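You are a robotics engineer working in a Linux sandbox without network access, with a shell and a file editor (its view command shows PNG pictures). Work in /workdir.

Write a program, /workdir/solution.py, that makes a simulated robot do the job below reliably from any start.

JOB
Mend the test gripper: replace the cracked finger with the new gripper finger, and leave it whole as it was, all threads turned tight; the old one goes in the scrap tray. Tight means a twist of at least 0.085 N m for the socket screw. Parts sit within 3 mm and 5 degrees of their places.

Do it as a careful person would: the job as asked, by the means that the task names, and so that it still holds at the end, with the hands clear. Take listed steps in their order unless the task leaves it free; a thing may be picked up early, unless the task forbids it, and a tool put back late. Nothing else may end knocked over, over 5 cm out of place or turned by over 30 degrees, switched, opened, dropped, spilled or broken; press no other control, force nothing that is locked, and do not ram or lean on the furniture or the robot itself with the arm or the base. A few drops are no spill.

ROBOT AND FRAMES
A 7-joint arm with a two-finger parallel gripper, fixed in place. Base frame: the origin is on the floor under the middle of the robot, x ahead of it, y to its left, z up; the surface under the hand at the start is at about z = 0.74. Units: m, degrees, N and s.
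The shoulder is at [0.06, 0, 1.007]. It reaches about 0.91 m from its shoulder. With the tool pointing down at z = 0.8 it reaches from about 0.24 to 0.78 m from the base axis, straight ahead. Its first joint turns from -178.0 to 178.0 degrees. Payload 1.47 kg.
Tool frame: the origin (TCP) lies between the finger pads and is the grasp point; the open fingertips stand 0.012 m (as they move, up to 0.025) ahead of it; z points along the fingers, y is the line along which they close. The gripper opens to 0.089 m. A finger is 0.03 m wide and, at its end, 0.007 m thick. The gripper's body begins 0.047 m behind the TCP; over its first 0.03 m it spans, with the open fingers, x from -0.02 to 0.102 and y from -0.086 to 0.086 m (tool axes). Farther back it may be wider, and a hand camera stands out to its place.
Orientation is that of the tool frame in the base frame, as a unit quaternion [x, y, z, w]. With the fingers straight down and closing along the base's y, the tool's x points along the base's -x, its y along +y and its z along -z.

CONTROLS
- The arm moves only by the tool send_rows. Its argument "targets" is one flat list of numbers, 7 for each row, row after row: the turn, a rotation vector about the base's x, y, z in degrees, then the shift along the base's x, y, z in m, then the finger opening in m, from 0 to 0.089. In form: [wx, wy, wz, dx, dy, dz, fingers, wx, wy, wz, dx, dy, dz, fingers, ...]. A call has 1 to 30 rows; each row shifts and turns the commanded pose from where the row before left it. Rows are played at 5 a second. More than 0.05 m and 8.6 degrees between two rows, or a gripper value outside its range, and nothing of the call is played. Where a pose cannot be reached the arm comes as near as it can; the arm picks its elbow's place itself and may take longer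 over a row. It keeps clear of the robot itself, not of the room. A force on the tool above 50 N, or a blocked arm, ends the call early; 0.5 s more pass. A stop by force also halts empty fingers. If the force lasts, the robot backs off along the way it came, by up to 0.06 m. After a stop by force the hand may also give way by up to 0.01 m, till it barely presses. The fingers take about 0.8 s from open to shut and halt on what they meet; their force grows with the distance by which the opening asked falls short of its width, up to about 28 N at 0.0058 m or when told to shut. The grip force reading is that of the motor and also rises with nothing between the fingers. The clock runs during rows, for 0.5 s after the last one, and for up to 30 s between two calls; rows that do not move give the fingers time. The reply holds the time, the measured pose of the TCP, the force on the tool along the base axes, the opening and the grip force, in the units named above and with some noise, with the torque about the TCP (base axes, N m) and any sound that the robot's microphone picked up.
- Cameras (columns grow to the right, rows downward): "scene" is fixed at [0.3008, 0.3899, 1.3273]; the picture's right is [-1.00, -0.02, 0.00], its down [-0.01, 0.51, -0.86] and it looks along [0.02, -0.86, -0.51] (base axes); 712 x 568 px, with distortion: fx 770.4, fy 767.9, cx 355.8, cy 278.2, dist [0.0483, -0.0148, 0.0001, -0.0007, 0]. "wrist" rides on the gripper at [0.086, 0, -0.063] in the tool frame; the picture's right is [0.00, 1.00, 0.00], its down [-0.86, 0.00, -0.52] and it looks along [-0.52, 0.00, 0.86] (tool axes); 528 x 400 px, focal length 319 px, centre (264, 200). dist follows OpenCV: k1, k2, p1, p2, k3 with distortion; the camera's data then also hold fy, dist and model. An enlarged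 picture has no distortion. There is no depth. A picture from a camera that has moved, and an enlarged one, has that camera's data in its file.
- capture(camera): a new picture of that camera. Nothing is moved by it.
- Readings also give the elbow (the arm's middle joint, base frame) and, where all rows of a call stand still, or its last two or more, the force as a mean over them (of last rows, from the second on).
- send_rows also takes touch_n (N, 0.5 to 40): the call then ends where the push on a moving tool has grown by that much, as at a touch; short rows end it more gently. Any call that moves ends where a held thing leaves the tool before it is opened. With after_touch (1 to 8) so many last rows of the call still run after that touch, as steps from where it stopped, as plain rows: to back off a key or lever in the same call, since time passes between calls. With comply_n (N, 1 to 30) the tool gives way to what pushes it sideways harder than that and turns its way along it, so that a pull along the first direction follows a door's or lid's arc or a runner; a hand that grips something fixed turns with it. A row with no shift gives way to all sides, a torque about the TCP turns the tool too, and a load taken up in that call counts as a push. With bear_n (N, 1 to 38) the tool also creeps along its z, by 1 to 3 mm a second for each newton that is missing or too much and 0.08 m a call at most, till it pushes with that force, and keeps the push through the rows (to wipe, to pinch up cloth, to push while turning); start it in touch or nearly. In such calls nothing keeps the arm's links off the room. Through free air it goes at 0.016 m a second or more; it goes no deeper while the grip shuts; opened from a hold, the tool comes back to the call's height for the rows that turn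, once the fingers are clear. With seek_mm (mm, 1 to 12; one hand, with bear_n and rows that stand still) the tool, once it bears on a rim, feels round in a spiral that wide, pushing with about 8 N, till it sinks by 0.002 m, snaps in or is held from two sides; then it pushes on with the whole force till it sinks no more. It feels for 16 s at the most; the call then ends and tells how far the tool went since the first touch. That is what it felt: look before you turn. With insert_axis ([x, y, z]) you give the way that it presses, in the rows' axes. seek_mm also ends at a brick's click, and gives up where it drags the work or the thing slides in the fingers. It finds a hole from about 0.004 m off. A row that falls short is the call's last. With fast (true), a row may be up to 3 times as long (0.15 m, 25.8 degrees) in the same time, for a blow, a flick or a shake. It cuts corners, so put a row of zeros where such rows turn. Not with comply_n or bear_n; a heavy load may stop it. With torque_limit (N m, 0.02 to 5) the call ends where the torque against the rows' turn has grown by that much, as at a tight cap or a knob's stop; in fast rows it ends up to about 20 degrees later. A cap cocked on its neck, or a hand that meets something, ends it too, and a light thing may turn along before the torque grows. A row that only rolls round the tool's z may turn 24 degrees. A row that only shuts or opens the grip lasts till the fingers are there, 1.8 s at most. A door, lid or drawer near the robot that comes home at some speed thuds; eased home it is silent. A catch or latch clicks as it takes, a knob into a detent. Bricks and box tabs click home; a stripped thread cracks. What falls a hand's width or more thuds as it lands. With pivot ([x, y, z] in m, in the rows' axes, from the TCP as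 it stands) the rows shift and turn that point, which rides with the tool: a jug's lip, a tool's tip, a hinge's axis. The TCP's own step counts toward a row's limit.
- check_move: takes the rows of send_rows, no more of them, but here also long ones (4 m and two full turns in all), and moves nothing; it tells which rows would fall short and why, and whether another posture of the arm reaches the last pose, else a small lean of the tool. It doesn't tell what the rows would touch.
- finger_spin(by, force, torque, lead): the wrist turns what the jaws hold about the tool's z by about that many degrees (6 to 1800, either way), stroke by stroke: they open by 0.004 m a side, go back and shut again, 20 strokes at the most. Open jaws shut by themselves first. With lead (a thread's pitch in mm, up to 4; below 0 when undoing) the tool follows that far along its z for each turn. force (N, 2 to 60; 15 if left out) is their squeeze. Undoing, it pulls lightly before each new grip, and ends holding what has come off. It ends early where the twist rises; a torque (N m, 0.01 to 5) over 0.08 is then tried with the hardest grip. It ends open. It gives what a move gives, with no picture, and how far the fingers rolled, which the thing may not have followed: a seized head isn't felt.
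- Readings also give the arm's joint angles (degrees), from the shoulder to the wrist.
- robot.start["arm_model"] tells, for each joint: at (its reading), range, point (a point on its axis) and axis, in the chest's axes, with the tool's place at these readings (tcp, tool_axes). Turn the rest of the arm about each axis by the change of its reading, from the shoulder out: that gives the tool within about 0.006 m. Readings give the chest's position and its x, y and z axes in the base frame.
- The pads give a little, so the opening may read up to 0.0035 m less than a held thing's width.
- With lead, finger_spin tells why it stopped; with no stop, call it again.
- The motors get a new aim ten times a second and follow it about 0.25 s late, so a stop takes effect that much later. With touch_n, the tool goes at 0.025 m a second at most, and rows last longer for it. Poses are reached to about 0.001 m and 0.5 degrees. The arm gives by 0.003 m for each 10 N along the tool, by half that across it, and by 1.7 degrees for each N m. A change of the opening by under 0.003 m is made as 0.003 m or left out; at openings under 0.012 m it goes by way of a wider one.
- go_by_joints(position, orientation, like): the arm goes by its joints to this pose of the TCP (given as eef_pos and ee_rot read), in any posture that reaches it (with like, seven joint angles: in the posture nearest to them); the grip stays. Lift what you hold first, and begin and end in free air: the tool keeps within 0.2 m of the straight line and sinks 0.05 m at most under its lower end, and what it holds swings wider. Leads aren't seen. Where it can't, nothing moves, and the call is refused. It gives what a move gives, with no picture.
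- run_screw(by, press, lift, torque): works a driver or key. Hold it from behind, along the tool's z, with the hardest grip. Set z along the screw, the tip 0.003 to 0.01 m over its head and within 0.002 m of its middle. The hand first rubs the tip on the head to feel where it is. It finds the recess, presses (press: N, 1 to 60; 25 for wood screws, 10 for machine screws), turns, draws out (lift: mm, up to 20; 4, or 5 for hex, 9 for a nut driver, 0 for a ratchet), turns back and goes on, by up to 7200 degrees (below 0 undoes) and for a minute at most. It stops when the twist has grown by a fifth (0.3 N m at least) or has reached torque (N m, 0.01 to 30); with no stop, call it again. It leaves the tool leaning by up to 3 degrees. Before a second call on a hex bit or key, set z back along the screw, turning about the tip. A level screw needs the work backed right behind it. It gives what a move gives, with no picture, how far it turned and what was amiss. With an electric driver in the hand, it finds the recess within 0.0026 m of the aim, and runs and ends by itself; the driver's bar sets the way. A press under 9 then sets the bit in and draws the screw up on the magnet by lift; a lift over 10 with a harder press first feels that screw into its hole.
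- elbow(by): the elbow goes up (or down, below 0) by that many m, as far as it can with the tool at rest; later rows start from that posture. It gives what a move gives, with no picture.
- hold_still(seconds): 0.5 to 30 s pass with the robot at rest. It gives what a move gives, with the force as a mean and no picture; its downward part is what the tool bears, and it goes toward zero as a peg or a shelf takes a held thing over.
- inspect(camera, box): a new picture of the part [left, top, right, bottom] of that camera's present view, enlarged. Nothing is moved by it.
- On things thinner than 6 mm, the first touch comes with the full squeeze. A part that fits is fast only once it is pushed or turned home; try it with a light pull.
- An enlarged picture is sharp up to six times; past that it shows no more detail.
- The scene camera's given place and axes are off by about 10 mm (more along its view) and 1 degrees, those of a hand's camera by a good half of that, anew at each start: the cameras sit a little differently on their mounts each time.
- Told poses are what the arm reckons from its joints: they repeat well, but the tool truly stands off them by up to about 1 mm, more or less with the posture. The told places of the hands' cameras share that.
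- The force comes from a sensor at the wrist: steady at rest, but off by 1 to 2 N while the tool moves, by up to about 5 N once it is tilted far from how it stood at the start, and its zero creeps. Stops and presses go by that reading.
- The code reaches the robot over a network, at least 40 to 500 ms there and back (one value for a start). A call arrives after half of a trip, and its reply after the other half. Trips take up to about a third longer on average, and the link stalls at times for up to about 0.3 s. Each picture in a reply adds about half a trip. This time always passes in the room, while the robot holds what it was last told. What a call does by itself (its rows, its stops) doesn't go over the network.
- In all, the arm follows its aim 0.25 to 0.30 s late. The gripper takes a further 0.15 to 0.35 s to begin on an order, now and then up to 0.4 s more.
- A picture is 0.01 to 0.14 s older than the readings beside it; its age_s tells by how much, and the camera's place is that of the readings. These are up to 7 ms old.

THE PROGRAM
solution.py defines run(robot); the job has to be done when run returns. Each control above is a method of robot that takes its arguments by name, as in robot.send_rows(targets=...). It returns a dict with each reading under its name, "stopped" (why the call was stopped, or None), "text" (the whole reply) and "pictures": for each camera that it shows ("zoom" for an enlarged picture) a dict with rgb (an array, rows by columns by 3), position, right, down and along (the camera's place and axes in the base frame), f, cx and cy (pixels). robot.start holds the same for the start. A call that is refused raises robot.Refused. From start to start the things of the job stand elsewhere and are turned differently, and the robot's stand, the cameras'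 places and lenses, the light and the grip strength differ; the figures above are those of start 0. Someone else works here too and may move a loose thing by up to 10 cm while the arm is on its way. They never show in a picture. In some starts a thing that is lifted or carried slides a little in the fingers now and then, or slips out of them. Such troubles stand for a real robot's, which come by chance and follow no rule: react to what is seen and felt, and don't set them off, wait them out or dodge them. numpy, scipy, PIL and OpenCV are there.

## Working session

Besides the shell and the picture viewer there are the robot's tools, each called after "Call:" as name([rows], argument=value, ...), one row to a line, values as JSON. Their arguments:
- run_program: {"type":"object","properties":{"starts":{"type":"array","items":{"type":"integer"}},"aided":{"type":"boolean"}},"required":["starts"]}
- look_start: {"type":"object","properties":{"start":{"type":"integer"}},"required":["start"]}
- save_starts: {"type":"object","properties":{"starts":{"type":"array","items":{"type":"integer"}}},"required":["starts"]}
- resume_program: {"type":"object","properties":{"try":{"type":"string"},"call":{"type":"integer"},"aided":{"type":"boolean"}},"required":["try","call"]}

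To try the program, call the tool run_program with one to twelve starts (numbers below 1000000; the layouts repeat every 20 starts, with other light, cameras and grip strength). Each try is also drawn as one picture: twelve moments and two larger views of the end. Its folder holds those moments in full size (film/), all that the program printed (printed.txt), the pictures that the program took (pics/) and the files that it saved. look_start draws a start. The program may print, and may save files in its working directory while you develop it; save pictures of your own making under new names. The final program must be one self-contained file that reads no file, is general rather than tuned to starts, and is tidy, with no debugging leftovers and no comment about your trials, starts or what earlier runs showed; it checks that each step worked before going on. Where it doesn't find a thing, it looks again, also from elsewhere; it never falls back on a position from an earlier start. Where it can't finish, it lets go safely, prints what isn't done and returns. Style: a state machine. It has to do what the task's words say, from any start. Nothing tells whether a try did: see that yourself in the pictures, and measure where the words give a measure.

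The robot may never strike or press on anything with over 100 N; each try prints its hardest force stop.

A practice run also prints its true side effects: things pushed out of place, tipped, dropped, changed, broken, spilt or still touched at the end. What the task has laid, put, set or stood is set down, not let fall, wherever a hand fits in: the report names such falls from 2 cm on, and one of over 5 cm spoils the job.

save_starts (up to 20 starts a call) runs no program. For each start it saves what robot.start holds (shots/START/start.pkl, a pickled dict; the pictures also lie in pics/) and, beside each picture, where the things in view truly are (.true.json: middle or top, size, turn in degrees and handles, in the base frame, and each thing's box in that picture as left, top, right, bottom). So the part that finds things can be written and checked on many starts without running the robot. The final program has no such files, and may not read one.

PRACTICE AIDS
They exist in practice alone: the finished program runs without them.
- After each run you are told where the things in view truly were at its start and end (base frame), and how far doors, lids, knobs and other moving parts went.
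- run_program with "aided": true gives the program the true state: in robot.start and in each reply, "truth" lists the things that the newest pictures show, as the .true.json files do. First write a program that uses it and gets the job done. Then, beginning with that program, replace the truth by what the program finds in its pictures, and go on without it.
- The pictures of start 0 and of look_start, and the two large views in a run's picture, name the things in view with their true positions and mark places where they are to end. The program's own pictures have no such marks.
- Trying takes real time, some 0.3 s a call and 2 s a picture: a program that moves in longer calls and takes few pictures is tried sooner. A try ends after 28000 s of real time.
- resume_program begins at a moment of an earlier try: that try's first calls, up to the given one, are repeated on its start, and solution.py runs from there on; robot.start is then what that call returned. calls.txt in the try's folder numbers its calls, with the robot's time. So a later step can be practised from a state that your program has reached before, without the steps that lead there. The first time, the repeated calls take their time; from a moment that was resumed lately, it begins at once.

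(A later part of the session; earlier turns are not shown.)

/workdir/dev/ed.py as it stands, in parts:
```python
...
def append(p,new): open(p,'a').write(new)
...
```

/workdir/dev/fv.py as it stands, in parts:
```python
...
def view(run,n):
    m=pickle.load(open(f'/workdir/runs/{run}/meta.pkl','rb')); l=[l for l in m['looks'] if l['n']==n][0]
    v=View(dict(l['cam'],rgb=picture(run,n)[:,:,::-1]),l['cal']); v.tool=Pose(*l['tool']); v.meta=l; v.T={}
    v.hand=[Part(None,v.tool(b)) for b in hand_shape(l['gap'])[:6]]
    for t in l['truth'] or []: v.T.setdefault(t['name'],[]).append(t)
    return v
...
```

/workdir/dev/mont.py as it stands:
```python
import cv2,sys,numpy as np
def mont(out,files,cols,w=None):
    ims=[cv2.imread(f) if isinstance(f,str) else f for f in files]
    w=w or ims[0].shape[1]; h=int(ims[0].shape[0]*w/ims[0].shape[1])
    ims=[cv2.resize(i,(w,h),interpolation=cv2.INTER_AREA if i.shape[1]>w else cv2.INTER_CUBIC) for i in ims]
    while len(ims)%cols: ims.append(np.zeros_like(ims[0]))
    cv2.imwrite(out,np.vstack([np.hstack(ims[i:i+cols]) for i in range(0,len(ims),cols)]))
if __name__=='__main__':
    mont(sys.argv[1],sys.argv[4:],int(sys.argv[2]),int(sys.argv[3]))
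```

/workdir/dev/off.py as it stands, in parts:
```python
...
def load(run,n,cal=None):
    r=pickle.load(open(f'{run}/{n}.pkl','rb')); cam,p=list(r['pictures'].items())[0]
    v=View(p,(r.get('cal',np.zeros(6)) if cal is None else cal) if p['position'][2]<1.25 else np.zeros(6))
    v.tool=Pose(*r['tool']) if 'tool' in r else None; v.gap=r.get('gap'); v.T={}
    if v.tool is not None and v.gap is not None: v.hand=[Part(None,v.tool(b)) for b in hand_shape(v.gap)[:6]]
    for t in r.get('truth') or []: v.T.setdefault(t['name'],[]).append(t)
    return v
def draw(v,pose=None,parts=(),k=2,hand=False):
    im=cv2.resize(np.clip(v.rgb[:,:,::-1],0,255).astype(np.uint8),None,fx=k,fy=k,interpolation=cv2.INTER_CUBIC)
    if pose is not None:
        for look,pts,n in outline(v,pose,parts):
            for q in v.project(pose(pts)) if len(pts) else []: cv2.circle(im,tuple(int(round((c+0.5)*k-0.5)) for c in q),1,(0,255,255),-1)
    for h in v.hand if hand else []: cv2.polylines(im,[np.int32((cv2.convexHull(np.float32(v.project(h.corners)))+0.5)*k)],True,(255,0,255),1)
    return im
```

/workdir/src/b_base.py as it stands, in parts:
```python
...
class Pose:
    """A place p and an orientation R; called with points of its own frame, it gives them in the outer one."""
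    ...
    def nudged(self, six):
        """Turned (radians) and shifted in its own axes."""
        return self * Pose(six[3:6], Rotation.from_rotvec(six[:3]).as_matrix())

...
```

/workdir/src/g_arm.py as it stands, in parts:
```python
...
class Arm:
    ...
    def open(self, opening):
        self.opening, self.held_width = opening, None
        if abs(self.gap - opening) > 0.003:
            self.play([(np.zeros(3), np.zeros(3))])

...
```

```bash
cd /workdir; cat src/j_job.py; cat dev/tail.py dev/ed.py dev/build.sh
```

```text
# ---------------------------------------------------------------- the job

# Where the lettering is in the tool frame, and the tool's heading (from straight out) and pitch.
CALIBRATION_VIEWS = (((0.04, 0, 0.12), 0, 10), ((0.04, 0.06, 0.12), 0, 10), ((0.04, -0.06, 0.12), 0, 10),
                     ((0, 0, 0.11), 85, 25), ((0, 0, 0.10), 85, 0), ((0, 0, 0.05), 0, 0),
                     ((0, 0, 0.09), -85, 0), ((0.04, 0.02, 0.11), -85, 25))
KEY_PITCHES = (0, 10, 15, 20, -10)
SCREW_GRIPS = dict(zip(HOLES, (-0.003, 0.002)))     # where along the pads each screw is held, clear of its neighbours
FINGER_SLIDES = list(product((-0.004, 0, 0.004), (0, 0.004, 0.008), (-6, 0, 6)))
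HOPS = ((0, 0), (1, 0), (-1, 0), (0, 1), (0, -1), (2, 0), (-2, 0))


def first(candidates, test):
    for candidate in candidates:
        if test(candidate):
            return candidate
    raise Trouble("the hand cannot get there")


def finger_grip(finger, x=-0.041, flip=0, pitch=0):
    """The tool's pose for holding a finger by its sides."""
    return holding(finger(x, 0, 0.004 + 0.0155 * abs(np.sin(np.radians(pitch)))), (0, 0, FINGERTIP), finger.yaw + flip, pitch)


def screw_grip(finger, x):
    """The tool's pose for holding a free screw that stands in a finger."""
    return holding(finger(x, 0, TANG + 0.0012), (SCREW_GRIPS[x], 0, FINGERTIP), finger.yaw)


class Job(Workplace):
    """The state machine. Each state is a method that returns the next one; plan picks it from how things stand."""

    def run(self):
        state, troubles = self.find_gripper, Counter()
        while state:
            try:
                state = state()
            except (Trouble, self.robot.Refused) as trouble:
                print(f"{state.__name__}: {trouble}")
                troubles[state.__name__] += 1
                if isinstance(trouble, Dropped):
                    self.note_loss()
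                if troubles[state.__name__] > 7 or state == self.give_up:
                    state = self.give_up if state != self.give_up else None
                elif self.ready:
                    state = self.plan
        print("\n".join(f"not done: {what}" for what in self.left_to_do()) or "done")

    ready = False

    def screws_that_are(self, *places):
        return [x for x, screw in self.screws.items() if screw.place in places]

    def plan(self):
        if self.held is self.key:
            return self.undo if self.screws_that_are("seated") else self.tighten if self.screws_that_are("started") \
                else self.stow_key
        if self.held:
            return {self.old: self.scrap_old, self.new: self.fit_new}.get(self.held, self.insert_screw)
        if any(thing.place in ("lost", "socket") for thing in self.things):
            return self.give_up
        if self.new.place == "bench" and not self.handy(self.fitting(0.036, but=self.new), self.new.pose):
            return self.turn_new
        if self.screws_that_are("seated", "started"):
            return self.take_key
        if self.screws_that_are("free"):
            return self.take_screw
        if self.old.place == "channel":
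            return self.take_old
        return self.take_new if self.new.place == "bench" else self.finish

    def left_to_do(self):
        goals = [(self.old, "tray", "is not in the scrap tray"), (self.new, "channel", "is not fitted"),
                 *((screw, "tight", "is not tight in the new finger") for screw in self.screws.values()),
                 (self.key, "block", "is not back in its block")]
        return [f"{thing.name} {words}" for thing, place, words in goals if thing.place != place]

    def note_loss(self):
        lost = self.held or self.key
        lost.pose, lost.place = self.held_pose() if self.held else lost.pose, "lost"
        self.held = self.arm.held_width = None

    # ---- getting to know the bench

    def find_gripper(self):
        scene = View(self.robot.capture(camera="scene")["pictures"]["scene"])
        rough, score = search([scene], GRIPPER_MARKS, [0.3, 0], 0.8, 0.012)
        if score < 0.35:
            self.arm.unwind(Pose(turn(UP, 25) @ self.arm.pose.p, tool_down(self.arm.bearing(self.arm.pose.p) + 25)))
            raise Trouble("the test gripper is not to be seen")
        self.arm.unwind(Pose(rough(-0.05, 0, 0.34), tool_down(rough.yaw)))
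        self.arm.move(Pose(rough(-0.05, 0, 0.31), tool_down(rough.yaw, 28)))
        self.gripper.pose, score = search([self.look()], GRIPPER_MARKS, rough.p, 0.15, 0.006)
        if score < 0.45:
            raise Trouble("the test gripper is not where it seemed")
        self.backdrop.pose = self.frame
        return self.calibrate

    def calibrate(self):
        """Works out how the hand's camera sits, from views of the lettering on the test gripper."""
        lettering, views = Pose(self.frame(0.052, 0.034, 0.052), self.frame.R), []
        for ahead, yaw, pitch in CALIBRATION_VIEWS:
            self.travel(holding(lettering.p, ahead, self.arm.bearing(lettering.p) + yaw, pitch))
            views.append(self.look())
        self.eye.error, lettering, misfit = fit_mount(views, lettering)
        self.gripper.pose = Pose.flat(lettering(-0.052, -0.034, 0) * [1, 1, 0] + BENCH * UP, self.frame.yaw)
        if misfit > 0.0008:
            raise Trouble("the views of the lettering do not agree")
        return self.survey

    def survey(self):
        views = self.overview()
        plate, share = self.fit_flat(views, self.gripper.shape, self.frame, 0.005)
        if share < 0.4:
            raise Trouble("the test gripper's plate cannot be made out")
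        self.gripper.pose = Pose(self.frame.p, plate.R)
        for thing in (self.tray, self.block, self.new):
            self.find(thing, views)
        sightings = [[along_sight(eye, tip, SEAT - SCREW_LENGTH).p for eye, tip in sights]
                     for sights in self.sight_screws().values()]
        from_each_side = np.mean(sightings, 0)
        middle = from_each_side.mean(0)
        self.eye.error[3:] += (middle - from_each_side[-1]) @ self.eye.pose.R
        self.gripper.pose = Pose([*middle[:2], BENCH], self.frame.R)
        self.old.pose = self.frame.shifted(CHANNEL * UP)
        for x, screw in self.screws.items():
            screw.pose = Pose(self.frame(x, 0, SEAT - SCREW_LENGTH - BENCH), self.frame.R)
        self.ready = True
        return self.plan

    def sight_screws(self):
        """Looks at the screws in the test gripper from two sides; gives for each its (camera, tip) from either."""
        middle = self.frame(0, 0, SEAT - BENCH)
        sights = {x: [] for x in self.screws_that_are("seated", "free", "started", "tight")}
        for side in sorted((-90, 90), key=lambda side: side * self.arm.wrist):
            self.travel(holding(middle, (0, 0, 0.13), self.frame.yaw + side))
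            view = self.look(middle, 0.06)
            for x in sights:
                guess = Pose(self.frame(x, 0, SEAT - SCREW_LENGTH - BENCH + FREE / 2), self.frame.R)
                places = [lambda d, hop=hop: guess.shifted([*(d + hop), 0]) for hop in product((-0.003, 0, 0.003), repeat=2)]
                tip, share = fit_best([view], screw_shape()[:1], places, 2, 0.002)
                if share < 0.5:
                    raise Trouble(f"{self.screws[x].name} cannot be made out")
                sights[x].append((view.pose.p - (SCREW_LENGTH - HEAD / 2) * UP, tip))
        return sights

    def measure_screws(self):
        """Finds where the screws in the test gripper are; gives how far each stands above its seat."""
        rises = {}
        for x, sights in self.sight_screws().items():
            seated, free = (np.array([along_sight(*sight, SEAT - SCREW_LENGTH + z).p for sight in sights]) for z in (0, FREE))
            apart, closing = np.diff(seated, axis=0)[0], np.diff(free - seated, axis=0)[0]
            share = -apart @ closing / (closing @ closing)
            self.screws[x].pose = Pose(np.mean(seated + share * (free - seated), 0), self.frame.R)
            rises[x] = share * FREE
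        return rises

    # ---- the key

    def see_standing_key(self, tip, sunk):
        """Measures how the key stands whose tip is sunk into something at a known point."""
        view = self.eye.look()
        handle, score = search([view], ringed("red", (0.026, 0.007), 0.006, tip[2] + KEY_LENGTH - BENCH),
                               tip, 0.03, 0.002, 180)
        if score < 0.5:
            raise Dropped("the key does not stand where it was left")
        lean = Rotation.from_rotvec(np.cross(UP, handle.p - tip) / KEY_LENGTH).as_matrix()
        guess = Pose(tip, lean @ turn(UP, self.key.pose.yaw + wrap(handle.yaw - self.key.pose.yaw, 180)))
        shape = self.key.shape + [Part(None, prism(0.006, (-0.002, sunk + 0.004), 8))]
        self.key.pose, _ = fit_shape([view], shape, lambda x: guess.nudged([*x, 0, 0, 0]), 3, 0.004)
        return self.key.pose

    def take_handle(self, grip):
        self.arm.open(0.045)
        self.travel(grip.nudged([0, 0, 0, 0, 0, -0.045]))
        if self.arm.move(grip, step=0.005, touch=5):
            self.arm.shift(0.03 * UP)
            raise Trouble("the fingers met something on their way to the key")
        self.grasp(self.key, HANDLE_WIDTH)

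    def stow_pose(self, hold):
        """The key's pose at rest, turned whichever way round a hold reaches it; None if neither does."""
        fits, rest = self.fitting(0.045, but=self.key), self.key_at_rest()
        poses = [Pose.flat(rest.p, rest.yaw + flip) for flip in (0, 180)]
        poses.sort(key=lambda pose: abs(wrap((pose * hold.inverse()).yaw - self.frame.yaw)))
        return next((pose for pose in poses if fits(*(pose.shifted(z * UP) * hold.inverse() for z in (0, 0.055)))), None)

    def reaches_block(self, hold):
        return self.stow_pose(hold) is not None

    def take_key(self):
        def grip(key):
            fits = self.fitting(0.045, but=self.key)
            grips = [key_grip(key, flip, pitch) for pitch in KEY_PITCHES for flip in (0, 180)]
            return first(grips, lambda pose: fits(pose, pose.shifted(0.055 * UP)))

        self.arm.open(OPEN)
        self.travel(grip(self.key_at_rest()).shifted(0.05 * UP))
        self.confirm(self.block, (0, 0, BLOCK_TOP), 0.15)
        self.key.pose = self.key_at_rest()
        self.take_handle(grip(self.see_standing_key(self.key.pose.p, BLOCK_TOP - KEY_REST)))
        self.arm.shift(self.key.pose.R[:, 2] * 0.036, step=0.01)
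        return self.plan

    def undo(self):
        todo = self.screws_that_are("seated")
        driver = Driver(self, self.screws[todo[0]], UNDO)
        driver.enter()
        driver.undo()
        self.screws[todo[0]].place = "free"
        driver.withdraw(homeward=len(todo) == 1)
        return self.plan

    def tighten(self):
        todo = self.screws_that_are("started")
        driver = Driver(self, self.screws[todo[0]], DO_UP)
        driver.enter()
        driver.do_up()
        self.screws[todo[0]].place = "tight"
        driver.withdraw(homeward=len(todo) == 1)
        return self.plan

    def stow_key(self):
        depth = BLOCK_TOP - KEY_REST
        rest = self.stow_pose(self.hold)
        if rest is None:
            raise Trouble("the block is out of reach")
        self.gauge_key()
        self.travel(self.tool_for(rest.shifted(0.05 * UP)))
        self.confirm(self.block, (0, 0, BLOCK_TOP), 0.15)
        rest = Pose(self.key_at_rest().p, rest.R)
        for hop in HOPS:
            self.check_handle()
            mouth = rest.shifted(depth * UP + rest.R[:, :2] @ hop * 0.0012)
            if self.lower(mouth, 0.004, 0.006) < -0.004:
                self.arm.shift(-depth * UP, step=0.004, touch=4)
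                if self.held_pose().p[2] < rest.p[2] + 0.008:
                    self.release("block", 0.045)
                    self.key.pose = rest
                    self.arm.shift(0.05 * UP)
                    return self.plan
                break
            self.arm.shift(0.004 * UP)
        self.arm.move(self.tool_for(mouth.shifted(0.015 * UP)), step=0.01)
        raise Trouble("the key did not go into its block")

    # ---- the screws

    def take_screw(self):
        for x, rise in self.measure_screws().items():
            if rise < FREE / 2:
                self.screws[x].place = "seated"
                raise Trouble(f"{self.screws[x].name} is still in its thread")
        x = self.screws_that_are("free")[0]
        screw = self.screws[x]
        grip = screw_grip(self.old.pose, x)
        grip = grip.shifted((screw.pose.p - self.old.pose(x, 0, 0)) * [1, 1, 0])
        self.arm.open(0.02)
        self.travel(grip.shifted(0.03 * UP))
        self.arm.settle(grip.shifted(0.013 * UP))
        if self.arm.move(grip, step=0.004, touch=4) and self.arm.pose.p[2] > grip.p[2] + 0.002:
            raise Trouble(f"the fingers met something on their way to {screw.name}")
        self.grasp(screw, HEAD_WIDTH)
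        self.hold = Pose(self.hold.p * [1, 0, 1], self.hold.R)
        if self.arm.shift(0.014 * UP, step=0.004, touch=6):
            self.release("seated", 0.02)
            raise Trouble(f"{screw.name} is still in its thread")
        return self.plan

    def insert_screw(self):
        x = next(x for x, screw in self.screws.items() if screw is self.held)
        fits = self.fitting(HEAD_WIDTH)
        stances = [self.tool_for(Pose.flat(self.new.pose(x - 0.005, y, z), self.new.pose.yaw))
                   for z in (0.032, 0.045, 0.08) for y in (-0.025, 0.025)]
        self.travel(first(stances, fits))
        self.hold = self.see_held(0.04, (0.05, 20), list(product((-0.004, 0, 0.004), [0], [0])))
        self.confirm(self.new, (-0.02, 0, TANG), 0.13)
        self.travel(self.tool_for(Pose.flat(self.new.pose(x, 0, 0.03), self.new.pose.yaw)))
        for attempt, hop in enumerate(HOPS[:1] + HOPS):
            mouth = Pose.flat(self.new.pose(x + 0.001 * hop[0], 0.001 * hop[1], TANG), self.new.pose.yaw)
            if self.lower(mouth, 0.003, 0.0105) < -0.006:
                self.release("new finger", 0.02)
                self.screws[x].pose = None
                self.new.shape = finger_shape("blue", self.screws_that_are("new finger"))
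                self.arm.shift(0.03 * UP)
                return self.plan
            if attempt == 0:
                self.touched_at(mouth.p[2])
            self.arm.shift(0.003 * UP)
        self.arm.shift(0.02 * UP)
        raise Trouble(f"{self.held.name} did not go into the new finger")

    # ---- the fingers

    def take_finger(self, finger, grip):
        self.travel(grip.shifted(0.03 * UP))
        if self.arm.move(grip, step=0.005, touch=5) and self.arm.pose.p[2] > grip.p[2] + 0.003:
            raise Trouble(f"the fingers met something on their way to {finger.name}")
        place = finger.place
        self.grasp(finger, FINGER_WIDTH)
        self.hold = Pose(self.hold.p * [1, 0, 1], self.hold.R)
        if self.arm.shift(0.018 * UP, step=0.005, touch=10):
            self.release(place, 0.034)
            raise Trouble(f"{finger.name} is stuck")

    def lay_finger(self, pose, place):
        self.travel(self.tool_for(pose.shifted(0.025 * UP)))
        self.arm.shift(-0.04 * UP, step=0.004, touch=3)
        finger = self.held
        self.release(place, 0.034)
        finger.pose = pose
        self.arm.shift(0.04 * UP)

    def take_old(self):
        self.arm.open(0.034)
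        self.take_finger(self.old, finger_grip(self.old.pose))
        return self.plan

    def scrap_old(self):
        def in_tray():
            yaw = self.frame.yaw + wrap(self.tray.pose.yaw - self.frame.yaw, 180)
            return Pose.flat(self.tray.pose.p, yaw) * Pose.flat([0.037, -0.002, 0.004], 0)

        self.travel(self.tool_for(in_tray().shifted(0.08 * UP)))
        self.confirm(self.tray, (0, 0, 0.02), 0.25)
        self.hold = self.see_held(0.09, slides=FINGER_SLIDES)
        self.lay_finger(in_tray(), "tray")
        return self.plan

    @staticmethod
    def handy(fits, finger):
        """Whether the new finger, lying so, can be given its screws and be picked up for fitting."""
        return fits(finger_grip(finger), finger_grip(finger).shifted(0.06 * UP), *(screw_grip(finger, x) for x in HOLES))

    def spot_for_new(self, hold, source):
        """The nearest free place where the new finger lies handy and can be laid from a hold; None if there is none."""
        fits, skyline = self.fitting(0.036, but=self.new), self.skyline(but=self.new)
        body = cloud([box((-0.11, 0.035), (-0.02, 0.025), [0.001])])
        spots = [self.frame * Pose.flat([x, y, 0], yaw) * Pose.flat([0.037, 0, 0], 0) for yaw in range(-90, 91, 30)
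                 for x in np.arange(-0.17, 0.0, 0.03) for y in np.arange(-0.25, 0.2, 0.03)]
        spots.sort(key=lambda spot: np.linalg.norm(spot.p - source.p) + 0.0005 * abs(wrap(spot.yaw - self.frame.yaw)))
        for spot in spots:
            if self.frame.local(spot(body))[:, 0].min() > BENCH_EDGE and skyline.headroom(spot(body)) > 0:
                way = self.arm.path(source * hold.inverse(), spot * hold.inverse(), 0.05)
                if fits(way[-1]) and self.handy(fits, spot) and self.arm.reaches(*way[::2]):
                    return spot
        return None

    def turn_new(self):
        """Lays the new finger where it is handy."""
        def choose():
            fits, lying = self.fitting(0.036, but=self.new), self.new.pose
            for pitch, x, flip in product((0, 15, 30), (-0.041, -0.01, 0.012), (0, 180)):
                grip = finger_grip(lying, x, flip, pitch)
                spot = fits(grip, grip.shifted(0.06 * UP)) and self.spot_for_new(grip.inverse() * lying, lying)
                if spot:
                    return grip, spot
            raise Trouble("the hand cannot get at the new finger")

        self.arm.open(0.036)
        self.travel(choose()[0].shifted(0.06 * UP))
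        self.confirm(self.new, (-0.03, 0, TANG), 0.17)
        grip, spot = choose()
        self.take_finger(self.new, grip)
        self.lay_finger(spot, "bench")
        return self.plan

    def take_new(self):
        self.arm.open(0.036)
        self.travel(finger_grip(self.new.pose).shifted(0.06 * UP))
        self.confirm(self.new, (-0.03, 0, TANG), 0.17)
        self.take_finger(self.new, finger_grip(self.new.pose))
        return self.plan

    def fit_new(self):
        seat = self.frame.shifted(CHANNEL * UP)
        self.travel(self.tool_for(Pose(seat(-0.01, -0.055, 0.035), seat.R)))
        hold = self.see_held(0.09, slides=FINGER_SLIDES)
        if np.linalg.norm(hold.p - self.hold.p) > 0.003:
            self.hold = hold
            self.lay_finger(self.spot_for_new(hold, self.new.pose), "bench")
            raise Trouble("the new finger slid in the hand")
        self.travel(self.tool_for(Pose(seat(-0.001, 0, 0.035), seat.R)))
        for hop in ((-1, 0), (-2, 0.6), (-2, -0.6), (-3, 1.2), (-3, -1.2)):
            if self.lower(Pose(seat(0.001 * hop[0], 0.001 * hop[1], 0), seat.R), 0.013, 0.004) < 0.0015:
                self.arm.shift(seat.R[:, 0] * 0.001 * (2 - hop[0]), step=0.001, touch=3)
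                self.release("channel", 0.034)
                self.new.pose = seat
                self.arm.shift(0.04 * UP)
                for screw in self.screws.values():
                    screw.place = "started"
                self.measure_screws()
                return self.plan
            self.arm.shift(0.004 * UP)
        raise Trouble("the new finger did not go into its channel")

    # ---- the end

    def finish(self):
        for x, rise in self.measure_screws().items():
            if rise > 0.0012:
                self.screws[x].place = "started"
                raise Trouble(f"{self.screws[x].name} is not down on its seat")
        self.travel(Pose(self.frame(-0.08, 0, 0.28), tool_down(self.frame.yaw)))

    def give_up(self):
        if self.held:
            self.arm.shift(-0.2 * UP, step=0.005, touch=3)
            self.release("bench", 0.045)
        self.arm.shift(0.1 * UP)


def run(robot):
    Job(robot).run()


# ================================================================ dev only
import json, pickle, traceback
DEV = dict(n=0, tag='', T={}, looks=[], fits=[], t=0.0)
NOTE = open('notes.txt', 'w')
def note(*a):
    NOTE.write(f"[{DEV['n']} t{DEV['t']:.0f}] " + ' '.join(str(x) for x in a) + '\n'); NOTE.flush()
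def mm(v): return np.round(np.asarray(v) * 1000, 1).tolist()
class Logged:
    def __init__(s, robot):
        s._r = robot; s.start = robot.start; s.Refused = robot.Refused; s.f = open('log.jsonl', 'w')
    def __getattr__(s, name):
        fn = getattr(s._r, name)
        def call(**k):
            r = fn(**k); DEV['n'] += 1; DEV['t'] = r.get('t', DEV['t']); T = {}
            for t in r.get('truth', []) or []: T.setdefault(t['name'], []).append(t)
            DEV['T'].update(T); DEV['last'] = r
            d = {a: b for a, b in r.items() if a != 'pictures'}
            s.f.write(json.dumps({'n': DEV['n'], 'tag': DEV['tag'], 'call': name, 'args': k, 'reply': d}, default=lambda x: np.asarray(x).tolist()) + '\n'); s.f.flush()
            for l in r.get('text', '').split('\n'):
                if 'heard' in l: note('  ', l[:80])
            return r
        return call
_look = Eye.look
def look(self, at=None, width=None):
    v = _look(self, at, width); v.n = DEV['n']; p = list(DEV['last']['pictures'].values())[0]
    DEV['looks'].append(dict(n=v.n, tag=DEV['tag'], cam={k: x for k, x in p.items() if k != 'rgb'}, cal=self.error.copy(), tool=(self.arm.pose.p, self.arm.pose.R), gap=self.arm.gap, truth=DEV['last'].get('truth'),
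                             hold=(JOB.held.name, JOB.hold.p, JOB.hold.R) if JOB.held else None, frame=(JOB.frame.p, JOB.frame.R) if JOB.frame else None))
    return v
Eye.look = look
_fit = fit_shape
def fit_shape(views, parts, place, count, reach, prior=None):
    pose, share = _fit(views, parts, place, count, reach, prior)
    if not DEV.get('quiet'): keep(views, parts, pose, share)
    return pose, share
def keep(views, parts, pose, share):
    DEV['fits'].append(dict(n=DEV['n'], tag=DEV['tag'], share=share, pose=(pose.p, pose.R), px=[(v.n, np.concatenate([v.project(pose(p)) for _, p, _ in outline(v, pose, parts)] + [np.zeros((0, 2))]).astype(np.float16)) for v in views]))
    DEV['share'] = share
_best = fit_best
def fit_best(views, parts, *a):
    DEV['quiet'] = True; pose, share = _best(views, parts, *a); DEV['quiet'] = False
    keep(views, parts, pose, share); return pose, share
_search = search
def search(views, marks, *a, **k):
    pose, score = _search(views, marks, *a, **k); DEV['score'] = score
    if len(views) > 1 or marks is GRIPPER_MARKS: note('  search', marks[0][0], round(score, 2))
    return pose, score
_mount = fit_mount
def fit_mount(*a):
    r = _mount(*a); note('  cal', mm(r[0]), 'worst', mm(r[2]), 'z', mm(r[1].p[2])); return r
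def spy(cls, name, after=None):
    fn = getattr(cls, name)
    def call(self, *a, **k):
        r = fn(self, *a, **k)
        try: note('  ', name, after(self, r, *a) if after else '')
        except Exception as e: note('  ', name, 'spy failed', repr(e))
        return r
    setattr(cls, name, call)
def state(name):
    fn = getattr(Job, name)
    def call(self):
        DEV['tag'] = name
        if name != 'plan': note(name.upper())
        try: return fn(self)
        except Exception as e: note('!!', type(e).__name__, e); raise
    call.__name__ = name; setattr(Job, name, call)
lean = lambda R: np.round(np.degrees(R[:2, 2]), 1).tolist()
def true_hold(job):
    n = {'the hex key': 'hex key', 'the new finger': 'gripper finger', 'the cracked finger': 'cracked finger'}.get(job.held.name, 'socket screw')
    if n not in DEV['T']: return ''
    c = min((np.array(t['centre']) for t in DEV['T'][n]), key=lambda c: np.linalg.norm(c - job.arm.pose.p))
    return f'true centre {mm(job.arm.pose.local(c))}'
spy(Workplace, 'fit_held', lambda s, r, *a: f"{mm(r.p)} was {mm(s.hold.p)} lean {lean(r.R)} q{DEV['share']:.2f} {true_hold(s)}")
spy(Workplace, 'handle_slide', lambda s, r, *a: mm(r))
spy(Driver, 'aim', lambda s, r, *a: f"{mm(s.work.frame.local(s.top))} q{DEV['share']:.2f}")
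spy(Workplace, 'lower', lambda s, r, *a: mm(r))
spy(Workplace, 'touched_at', lambda s, r, *a: mm(s.hold.p))
spy(Workplace, 'confirm', lambda s, r, t, *a: f"{t.name} {mm(s.frame.local(t.pose.p))} y{wrap(t.pose.yaw - s.frame.yaw):.1f} q{DEV['share']:.2f}")
spy(Workplace, 'find', lambda s, r, t, *a: f"{t.name} {mm(s.frame.local(t.pose.p))} y{wrap(t.pose.yaw - s.frame.yaw):.1f} q{[round(f['share'], 2) for f in DEV['fits'][-2:]]}")
spy(Job, 'measure_screws', lambda s, r: f"{[mm(s.frame.local(s.screws[x].pose.p) - [x, 0, 0.023]) for x in r]}  yaw {s.frame.yaw:.2f}")
spy(Job, 'sight_screws', lambda s, r: f"{[[mm(s.frame.local(along_sight(*q, SEAT - SCREW_LENGTH).p) - [x, 0, 0.023])[:2] for q in r[x]] for x in r]}")
spy(Job, 'see_standing_key', lambda s, r, *a: f"lean {lean(r.R)} s{DEV['score']:.2f} q{DEV['share']:.2f} true tilt {DEV['T'].get('hex key', [{}])[0].get('tilt')}")
spy(Driver, 'swing', lambda s, r, *a: f"{a} stiff {r} tip {mm((s.work.held_pose().p - s.top) @ s.work.frame.R)} F{s.arm.force.tolist()}")
spy(Driver, 'stroke', lambda s, r, *a: f"stiff {r} turned {s.turned:.0f} tip {mm(s.work.held_pose().p - s.socket())} F{s.arm.force.tolist()} T{s.arm.torque[2]}")
spy(Driver, 'do_up', lambda s, r: f"T{s.arm.torque[2]}")
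for name in [n for n, f in vars(Job).items() if callable(f) and getattr(f, '__code__', None) and f.__code__.co_argcount == 1 and n not in ('screws_that_are', 'run', 'left_to_do', 'note_loss', 'measure_screws', 'sight_screws') and f.__name__ != 'call']: state(name)
def run(robot):
    global JOB
    JOB = Job(Logged(robot))
    try: JOB.run()
    except Exception: print(traceback.format_exc()[-330:])
    finally: pickle.dump({k: DEV[k] for k in ('looks', 'fits')}, open('meta.pkl', 'wb')); print('t', DEV['t'], 'calls', DEV['n'])
def sub(p,a,b,n=1):
    s=open(p).read(); assert s.count(a)>=1,(p,a); s=s.replace(a,b) if n==0 else s.replace(a,b,n); open(p,'w').write(s)
def between(p,a,b,new):
    s=open(p).read(); i=s.index(a); j=s.index(b,i) if b else len(s); open(p,'w').write(s[:i]+new+s[j:])
def append(p,new): open(p,'a').write(new)
A,B,D,E,F,G,H,I,J=('/workdir/src/'+x+'.py' for x in('a_head','b_base','d_fit','e_shapes','f_find','g_arm','h_place','i_key','j_job'))
#!/bin/bash
# build.sh [final]
cd /workdir
python3 - "$1" <<'P'
import glob,sys
s='\n\n'.join(open(f).read().strip('\n')+'\n' for f in sorted(glob.glob('src/*.py')))
if sys.argv[1]!='final': s+=open('dev/tail.py').read()
open('solution.py','w').write(s); compile(s,'solution.py','exec'); print(len(s.split('\n')),'lines')
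P
```

```bash
cd /workdir; cat dev/slides.py; python3 dev/slides.py 015 2>&1 | cut -c1-200 | head -80; ls runs | tail -30
```

```text
# lists true slides of held things
exec(open('/workdir/dev/off.py').read())
for run in sorted(glob.glob(f'/workdir/runs/{sys.argv[1]}*')):
    last=None; out=[]; t0=0; tp=0; held=0
    for l in open(run+'/log.jsonl'):
        e=json.loads(l); r=e['reply']
        if 'eef_pos' not in r: continue
        P=Pose(r['eef_pos'],Rotation.from_quat(r['ee_rot']).as_matrix()); g=r['finger_gap']; tg=e['args'].get('targets',[1]*7)
        name={16:'hex key',15:'hex key',20:'finger',10:'screw',9:'screw'}.get(round(g*1000)) if tg[-1]==0 else None
        if 'left the tool' in r['text']: out.append(f"DROP[{e['n']} {e['tag']} +{r['t']-t0:.0f}s]")
        c=[(P.local(t['centre']),t) for t in r.get('truth',[]) if name and name in t['name']]
        if not name: last=None
        elif c:
            c,t=min(c,key=lambda c:np.linalg.norm(c[0]))
            if last is None: t0=r['t']
            elif np.linalg.norm(c-last)>0.0025 and np.linalg.norm(c)<0.1:
                rows=np.reshape(tg,(-1,7)); out.append(f"{name[-3:]}[{e['n']} +{tp-t0:.0f}..{r['t']-t0:.0f}s {np.round((c-last)*1000).astype(int)[::2]} t{t['tilt']}]")
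            if np.linalg.norm(c)<0.1: last=c
        tp=r['t']
    print(run.split('/')[-1],' '.join(out))
015_start1 
015_start10 key[162 +49..56s [-2  1] t0] key[518 +66..70s [2 1] t1]
015_start11 
015_start2 key[178 +4..6s [0 4] t1] key[186 +16..20s [0 6] t0] DROP[199 stow_key +37s]
015_start3 
015_start4 key[47 +13..19s [-3 -1] t1] key[121 +24..30s [0 4] t0] key[130 +45..48s [0 7] t0] key[132 +48..55s [0 6] t0] key[142 +65..72s [-2  0] t0] key[254 +54..58s [-1  7] t3]
015_start5 key[62 +20..22s [1 7] t0]
015_start6 
015_start7 
015_start9 key[47 +14..21s [0 3] t0] key[62 +44..51s [-1  4] t0] key[70 +67..68s [0 6] t0] key[99 +127..134s [0 5] t0] key[110 +153..160s [-1  3] t0] key[113 +163..170s [-1  7] t0] DROP[126 undo +192s
010_start16
010_start17
010_start3
010_start8
011_start13
011_start16
011_start17
011_start2
011_start3
011_start8
012_start16
012_start3
012_start4
012_start5
013_start3
013_start4
014_start10
014_start15
014_start3
014_start4
015_start1
015_start10
015_start11
015_start2
015_start3
015_start4
015_start5
015_start6
015_start7
015_start9
```

```bash
cd /workdir; python3 dev/slides.py 01[1-4] 2>&1 | cut -c1-260; python3 - <<'E'
import glob,json,numpy as np
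for run in sorted(glob.glob('/workdir/runs/*')):
    try: L=[json.loads(l) for l in open(run+'/log.jsonl')]
    except: continue
    t0=None; out=[]; lifts=0; carried=0; tp=0
    for e in L:
        r=e['reply']
        if 't' not in r or 'finger_gap' not in r: continue
        tg=e['args'].get('targets')
        if 'left the tool' in r.get('text',''):
            out.append((e['n'],e.get('tag'),round(r['t']),'since grip',round(r['t']-(t0 or 0)),'lifts',lifts,np.round(r['eef_pos'][2],3), [l for l in r['text'].split('\n') if 'left the' in l][0][:130]))
        if tg:
            if tg[-1]==0 and t0 is None: t0=r['t']; lifts+=1
            elif tg[-1]>0: t0=None
    if out: print(run.split('/')[-1],out)
E
```

```text
011_start13 
011_start16 
011_start17 key[29 +0..1s [0 4] t4] key[30 +1..2s [1 4] t0] key[32 +5..6s [0 4] t1]
011_start2 
011_start3 
011_start8 
012_start16 
012_start3 
012_start4 
012_start5 
013_start3 
013_start4 
014_start10 key[65 +0..3s [2 0] t1] key[80 +0..3s [1 1] t0]
014_start15 key[221 +6..11s [-2  6] t1] DROP[292 fit_new +3s]
014_start3 
014_start4 key[45 +11..17s [-1  6] t3] key[87 +83..90s [-1  2] t1] key[96 +106..113s [1 5] t6] key[105 +125..131s [3 1] t6] key[144 +193..200s [2 0] t2] key[153 +207..214s [0 3] t3] key[154 +214..216s [3 6] t6]
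007_start17 [(102, 'lift3', 132, 'since grip', 3, 'lifts', 5, np.float64(0.804), 'stopped in row 1: the held thing left the tool; the commanded pose is now the measured one')]
007_start36 [(88, 'carry2', 116, 'since grip', 6, 'lifts', 4, np.float64(0.84), 'stopped in row 6: the held thing left the tool; the commanded pose is now the measured one')]
010_start0 [(107, 'ins1', 212, 'since grip', 4, 'lifts', 3, np.float64(0.82), 'stopped in row 3: the held thing left the tool; the commanded pose is now the measured one'), (126, 'old', 240, 'since grip', 6, 'lifts', 4, np.float64(0.813), 'stopped in row 5: the held thing left the tool; the commanded pose is now the measured one')]
010_start13 [(106, 'pick1', 200, 'since grip', 2, 'lifts', 3, np.float64(0.816), 'stopped in row 1: the held thing left the tool; the commanded pose is now the measured one')]
010_start8 [(93, 'ins0', 166, 'since grip', 6, 'lifts', 2, np.float64(0.804), 'stopped in row 3: the held thing left the tool; the commanded pose is now the measured one'), (109, 'ins1', 201, 'since grip', 4, 'lifts', 3, np.float64(0.808), 'stopped in row 3: the held thing left the tool; the commanded pose is now the measured one')]
014_start15 [(292, 'fit_new', 513, 'since grip', 3, 'lifts', 20, np.float64(0.808), 'stopped in row 6: the held thing left the tool; the commanded pose is now the measured one')]
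015_start2 [(199, 'stow_key', 390, 'since grip', 37, 'lifts', 14, np.float64(0.912), 'stopped in row 10: the held thing left the tool; the commanded pose is now the measured one')]
015_start9 [(126, 'undo', 262, 'since grip', 192, 'lifts', 1, np.float64(0.923), 'stopped in row 4: the held thing left the tool; the commanded pose is now the measured one')]
```

```bash
cd /workdir; grep -v "see_standing_key\|stroke" runs/015_start3/notes.txt | cut -c1-170 | sed -n 1,140p
```

```text
[0 t0] FIND_GRIPPER
[1 t0]   search bench 0.8
[5 t11]   search bench 0.72
[5 t11] CALIBRATE
[21 t39]   cal [0.6, 9.0, -3.5, -7.1, 0.7, 5.7] worst 0.3 z 792.5
[21 t39] SURVEY
[25 t47]   search red 0.9
[25 t47]    find the scrap tray [-18.0, 203.5, 0.0] y-0.3 q[0.71, 0.81]
[25 t47]   search cream 0.86
[25 t47]    find the key's block [20.3, -175.2, 0.0] y-79.5 q[0.81, 0.93]
[25 t47]   search blue 0.82
[25 t47]    find the new finger [-150.2, -84.1, 0.0] y70.8 q[0.93, 0.96]
[29 t59]    sight_screws [[[-0.4, 1.1], [-0.7, 1.9]], [[-0.4, 0.8], [-0.6, 1.6]]]
[29 t59] TAKE_KEY
[31 t64]    confirm the key's block [20.6, -175.4, 0.0] y-79.5 q0.82
[37 t74] UNDO
[39 t78]    handle_slide -0.4
[40 t78]    fit_held [0.3, 0.1, 92.6] was [0.6, -0.1, 92.7] lean [0.2, -0.0] q0.85 true centre [0.3, 0.2, 42.1]
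[43 t84]    lower 0.0
[43 t84]    touched_at [0.3, 0.1, 92.6]
[47 t94]    handle_slide -0.2
[49 t96]    aim [-13.1, 0.1, 44.0] q0.99
[52 t102]    swing (75,) stiff False tip [0.6, -0.2, -3.5] F[-0.2, 0.5, 3.7]
[54 t111]    swing (255.0,) stiff False tip [-0.1, 0.3, -2.9] F[-1.0, 0.0, 4.0]
[95 t200] UNDO
[97 t204]    handle_slide -0.4
[98 t204]    fit_held [0.0, -0.1, 93.4] was [-0.4, -0.2, 93.5] lean [-0.2, 0.2] q0.89 true centre [0.0, 0.7, 42.5]
[102 t211]    lower 0.2
[102 t211]    touched_at [-0.1, -0.1, 93.6]
[106 t222]    handle_slide 0.6
[108 t224]    aim [12.8, -0.3, 44.0] q0.97
[113 t232]    swing (75,) stiff False tip [0.3, -0.1, -3.6] F[-0.4, -0.3, 3.6]
[115 t241]    swing (255.0,) stiff False tip [-0.2, 0.2, -3.0] F[-0.6, -1.0, 4.1]
[151 t323] STOW_KEY
[153 t327]    handle_slide -1.0
[154 t327]    fit_held [-0.4, -0.4, 91.9] was [-0.5, -0.2, 92.4] lean [-0.2, -0.1] q0.84 true centre [-1.1, 0.3, 41.9]
[159 t335]    lower 0.8
[159 t335]    touched_at [-0.8, -0.3, 92.7]
[162 t340]    confirm the key's block [20.2, -175.6, 0.0] y-79.6 q0.90
[163 t340]    handle_slide 0.2
[167 t346]    lower -6.2
[170 t352] TAKE_SCREW
[174 t362]    sight_screws [[[-0.1, -1.7], [-1.0, 2.0]], [[0.6, -2.0], [-0.3, 1.8]]]
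[174 t362]    measure_screws [[-0.2, 0.1, 4.3], [-0.2, -0.1, 4.3]]  yaw 45.79
[182 t377] INSERT_SCREW
[185 t380]    fit_held [-3.4, 0.1, 36.6] was [-3.0, 0.0, 36.6] lean [2.3, -0.1] q0.90 true centre [-2.5, 0.4, 26.1]
[186 t380]    confirm the new finger [-150.2, -84.5, 0.0] y71.0 q0.92
[189 t387]    lower -10.3
[191 t390] TAKE_SCREW
[195 t400]    sight_screws [[[0.5, -2.0], [-0.2, 1.8]]]
[195 t400]    measure_screws [[-0.1, -0.1, 4.3]]  yaw 45.79
[204 t415] INSERT_SCREW
[207 t419]    fit_held [1.4, -0.3, 37.1] was [2.3, -0.0, 37.0] lean [2.7, -0.1] q0.85 true centre [2.4, 0.4, 26.6]
[208 t419]    confirm the new finger [-150.4, -84.5, 0.0] y71.0 q0.94
[215 t430]    lower -10.2
[217 t433] TAKE_OLD
[222 t443] SCRAP_OLD
[224 t447]    confirm the scrap tray [-16.7, 204.9, 0.0] y-0.6 q0.94
[226 t447]    fit_held [41.7, -0.3, 29.0] was [41.8, -0.0, 29.3] lean [-0.4, 0.3] q0.92 true centre [4.7, -2.8, 18.8]
[230 t458] TAKE_NEW
[232 t462]    confirm the new finger [-150.5, -83.5, 0.0] y71.1 q0.88
[236 t470] FIT_NEW
[239 t474]    fit_held [40.2, -0.4, 28.9] was [40.6, -0.0, 28.6] lean [-0.4, -0.1] q0.76 true centre [3.8, -3.2, 19.1]
[242 t482]    lower -0.2
[249 t498]    sight_screws [[[-0.7, 2.0], [-0.1, -1.9]], [[-0.0, 1.7], [0.6, -2.2]]]
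[249 t498]    measure_screws [[-0.1, 0.0, 4.4], [-0.0, -0.3, 4.4]]  yaw 45.79
[249 t498] TAKE_KEY
[252 t503]    confirm the key's block [20.3, -175.7, 0.0] y-79.6 q0.83
[258 t514] TIGHTEN
[260 t518]    handle_slide -1.1
[261 t518]    fit_held [-0.7, -0.3, 92.6] was [-0.1, -0.2, 93.4] lean [0.2, -0.1] q0.95 true centre [-0.5, 0.1, 42.7]
[265 t525]    lower 0.7
[265 t525]    touched_at [-1.2, -0.3, 93.4]
[268 t530]    handle_slide 0.2
[270 t531]    aim [-13.4, 0.1, 48.4] q0.79
[274 t539]    swing (75,) stiff False tip [0.6, -0.5, -3.8] F[0.0, -2.8, 5.2]
[276 t547]    swing (255.0,) stiff False tip [0.4, -0.6, -4.8] F[-1.6, -1.8, 3.5]
[319 t637]    do_up T0.22
[321 t640] TIGHTEN
[323 t645]    handle_slide -1.3
[324 t645]    fit_held [0.8, 0.0, 92.5] was [0.3, 0.4, 93.4] lean [-0.2, 0.3] q0.73 true centre [0.6, 0.2, 42.2]
[327 t651]    lower 1.0
[327 t651]    touched_at [0.3, 0.0, 93.5]
[330 t655]    handle_slide 0.2
[332 t657]    aim [12.7, -0.4, 48.4] q0.80
[335 t663]    swing (75,) stiff False tip [0.4, -0.0, -3.8] F[-0.5, -0.9, 3.6]
[337 t672]    swing (255.0,) stiff False tip [0.3, -0.0, -4.3] F[-0.3, -0.4, 4.3]
[369 t741]    do_up T0.28
[371 t744] STOW_KEY
[373 t750]    handle_slide -0.9
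[374 t750]    fit_held [-0.4, 0.2, 92.3] was [-0.7, 0.5, 92.7] lean [-0.1, 0.0] q0.78 true centre [-0.7, 0.8, 41.4]
[377 t756]    lower 0.5
[377 t756]    touched_at [-0.7, 0.3, 92.8]
[380 t761]    confirm the key's block [20.2, -175.4, 0.0] y-79.6 q0.91
[381 t761]    handle_slide -0.4
[383 t766]    lower -5.6
[386 t772] FINISH
[390 t783]    sight_screws [[[0.2, 0.0], [-0.4, -0.3]], [[0.1, -0.3], [-0.4, -0.5]]]
[390 t783]    measure_screws [[-0.1, -0.1, -0.3], [-0.1, -0.4, -0.2]]  yaw 45.79
```

```bash
cd /workdir; cat dev/fv.py | head -30; cat dev/off.py | head -40; ls runs/015_start3 runs/015_start3/pics | head -40
```

```text
# fv.py RUN cols width n1 n2 ... : draws the last fit made with the picture of call n (n+ = best fit)
exec(open('/workdir/dev/off.py').read())
def picture(run,n):
    m=pickle.load(open(f'/workdir/runs/{run}/meta.pkl','rb')); i=[l['n'] for l in m['looks']].index(n)
    return cv2.imread([f for f in sorted(glob.glob(f'/workdir/runs/{run}/pics/*.png'),key=lambda f:int(f.split('/')[-1].split('_')[0])) if '/000_' not in f and 'scene' not in f][i])
def view(run,n):
    m=pickle.load(open(f'/workdir/runs/{run}/meta.pkl','rb')); l=[l for l in m['looks'] if l['n']==n][0]
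    v=View(dict(l['cam'],rgb=picture(run,n)[:,:,::-1]),l['cal']); v.tool=Pose(*l['tool']); v.meta=l; v.T={}
    v.hand=[Part(None,v.tool(b)) for b in hand_shape(l['gap'])[:6]]
    for t in l['truth'] or []: v.T.setdefault(t['name'],[]).append(t)
    return v
if __name__=='__main__':
    ims=[]; run=sys.argv[1]
    for a in sys.argv[4:]:
        if ':' in a: run,a=a.split(':')
        m=pickle.load(open(f'/workdir/runs/{run}/meta.pkl','rb'))
        n=int(a); im=cv2.resize(picture(run,n),None,fx=2,fy=2,interpolation=cv2.INTER_CUBIC)
        fs=[(f['share'],px) for f in m['fits'] for k,px in f['px'] if k==n]
        for f in fs[-3:]:
            for q in np.float32(f[1]): cv2.circle(im,tuple(int(round((c+0.5)*2-0.5)) for c in q),2,(0,255,255),-1)
        cv2.putText(im,f"{run[4:]} {n} {fs[-1][0]:.2f}" if fs else f'{run[4:]} {n}',(8,36),0,1.2,(255,0,255),2); ims.append(im)
    mont('/workdir/dev/m.png',ims,int(sys.argv[2]),int(sys.argv[3]))
# offline helpers
import glob,sys,pickle,json,time
for f in sorted(glob.glob('/workdir/src/*.py')): exec(open(f).read())
sys.path.insert(0,'/workdir/dev')
from mont import mont
def true_fixture(T):
    cf=T['cracked finger'][0]; yaw=cf['yaw']+90; f=Pose.flat([*cf['centre'][:2],BENCH],yaw)
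    return Pose.flat(f(0.037,-0.003,0),yaw)
def load(run,n,cal=None):
    r=pickle.load(open(f'{run}/{n}.pkl','rb')); cam,p=list(r['pictures'].items())[0]
    v=View(p,(r.get('cal',np.zeros(6)) if cal is None else cal) if p['position'][2]<1.25 else np.zeros(6))
    v.tool=Pose(*r['tool']) if 'tool' in r else None; v.gap=r.get('gap'); v.T={}
    if v.tool is not None and v.gap is not None: v.hand=[Part(None,v.tool(b)) for b in hand_shape(v.gap)[:6]]
    for t in r.get('truth') or []: v.T.setdefault(t['name'],[]).append(t)
    return v
def draw(v,pose=None,parts=(),k=2,hand=False):
    im=cv2.resize(np.clip(v.rgb[:,:,::-1],0,255).astype(np.uint8),None,fx=k,fy=k,interpolation=cv2.INTER_CUBIC)
    if pose is not None:
        for look,pts,n in outline(v,pose,parts):
            for q in v.project(pose(pts)) if len(pts) else []: cv2.circle(im,tuple(int(round((c+0.5)*k-0.5)) for c in q),1,(0,255,255),-1)
    for h in v.hand if hand else []: cv2.polylines(im,[np.int32((cv2.convexHull(np.float32(v.project(h.corners)))+0.5)*k)],True,(255,0,255),1)
    return im
runs/015_start3:
calls.txt
film
film.png
log.jsonl
meta.pkl
notes.txt
pics
printed.txt
solution.py

runs/015_start3/pics:
000_scene.json
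000_scene.png
000_wrist.json
000_wrist.png
001_scene.json
001_scene.png
007_wrist.json
007_wrist.png
009_wrist.json
009_wrist.png
012_wrist.json
012_wrist.png
014_wrist.json
014_wrist.png
017_wrist.json
017_wrist.png
019_wrist.json
019_wrist.png
022_wrist.json
022_wrist.png
024_wrist.json
024_wrist.png
027_wrist.json
027_wrist.png
029_wrist.json
029_wrist.png
032_wrist.json
032_wrist.png
```

```bash
cd /workdir; cat > /tmp/g1.py <<'E'
exec(open('/workdir/dev/fv.py').read().split("if __name__")[0])
run='015_start3'
m=pickle.load(open(f'/workdir/runs/{run}/meta.pkl','rb'))
ls=[l for l in m['looks'] if l['tag'] in('calibrate','survey')]
fr=Pose(*m['looks'][30]['frame']); cal=m['looks'][30]['cal']
ims=[]
for l in [ls[i] for i in (1,3,7,9)]:
    v=view(run,l['n']); v.pose=v.told.nudged(cal)
    im=draw(v,k=2)
    ims.append(im)
mont('/workdir/dev/m.png',ims,2,1800)
E
python3 /tmp/g1.py
```

```text
(no output)
```

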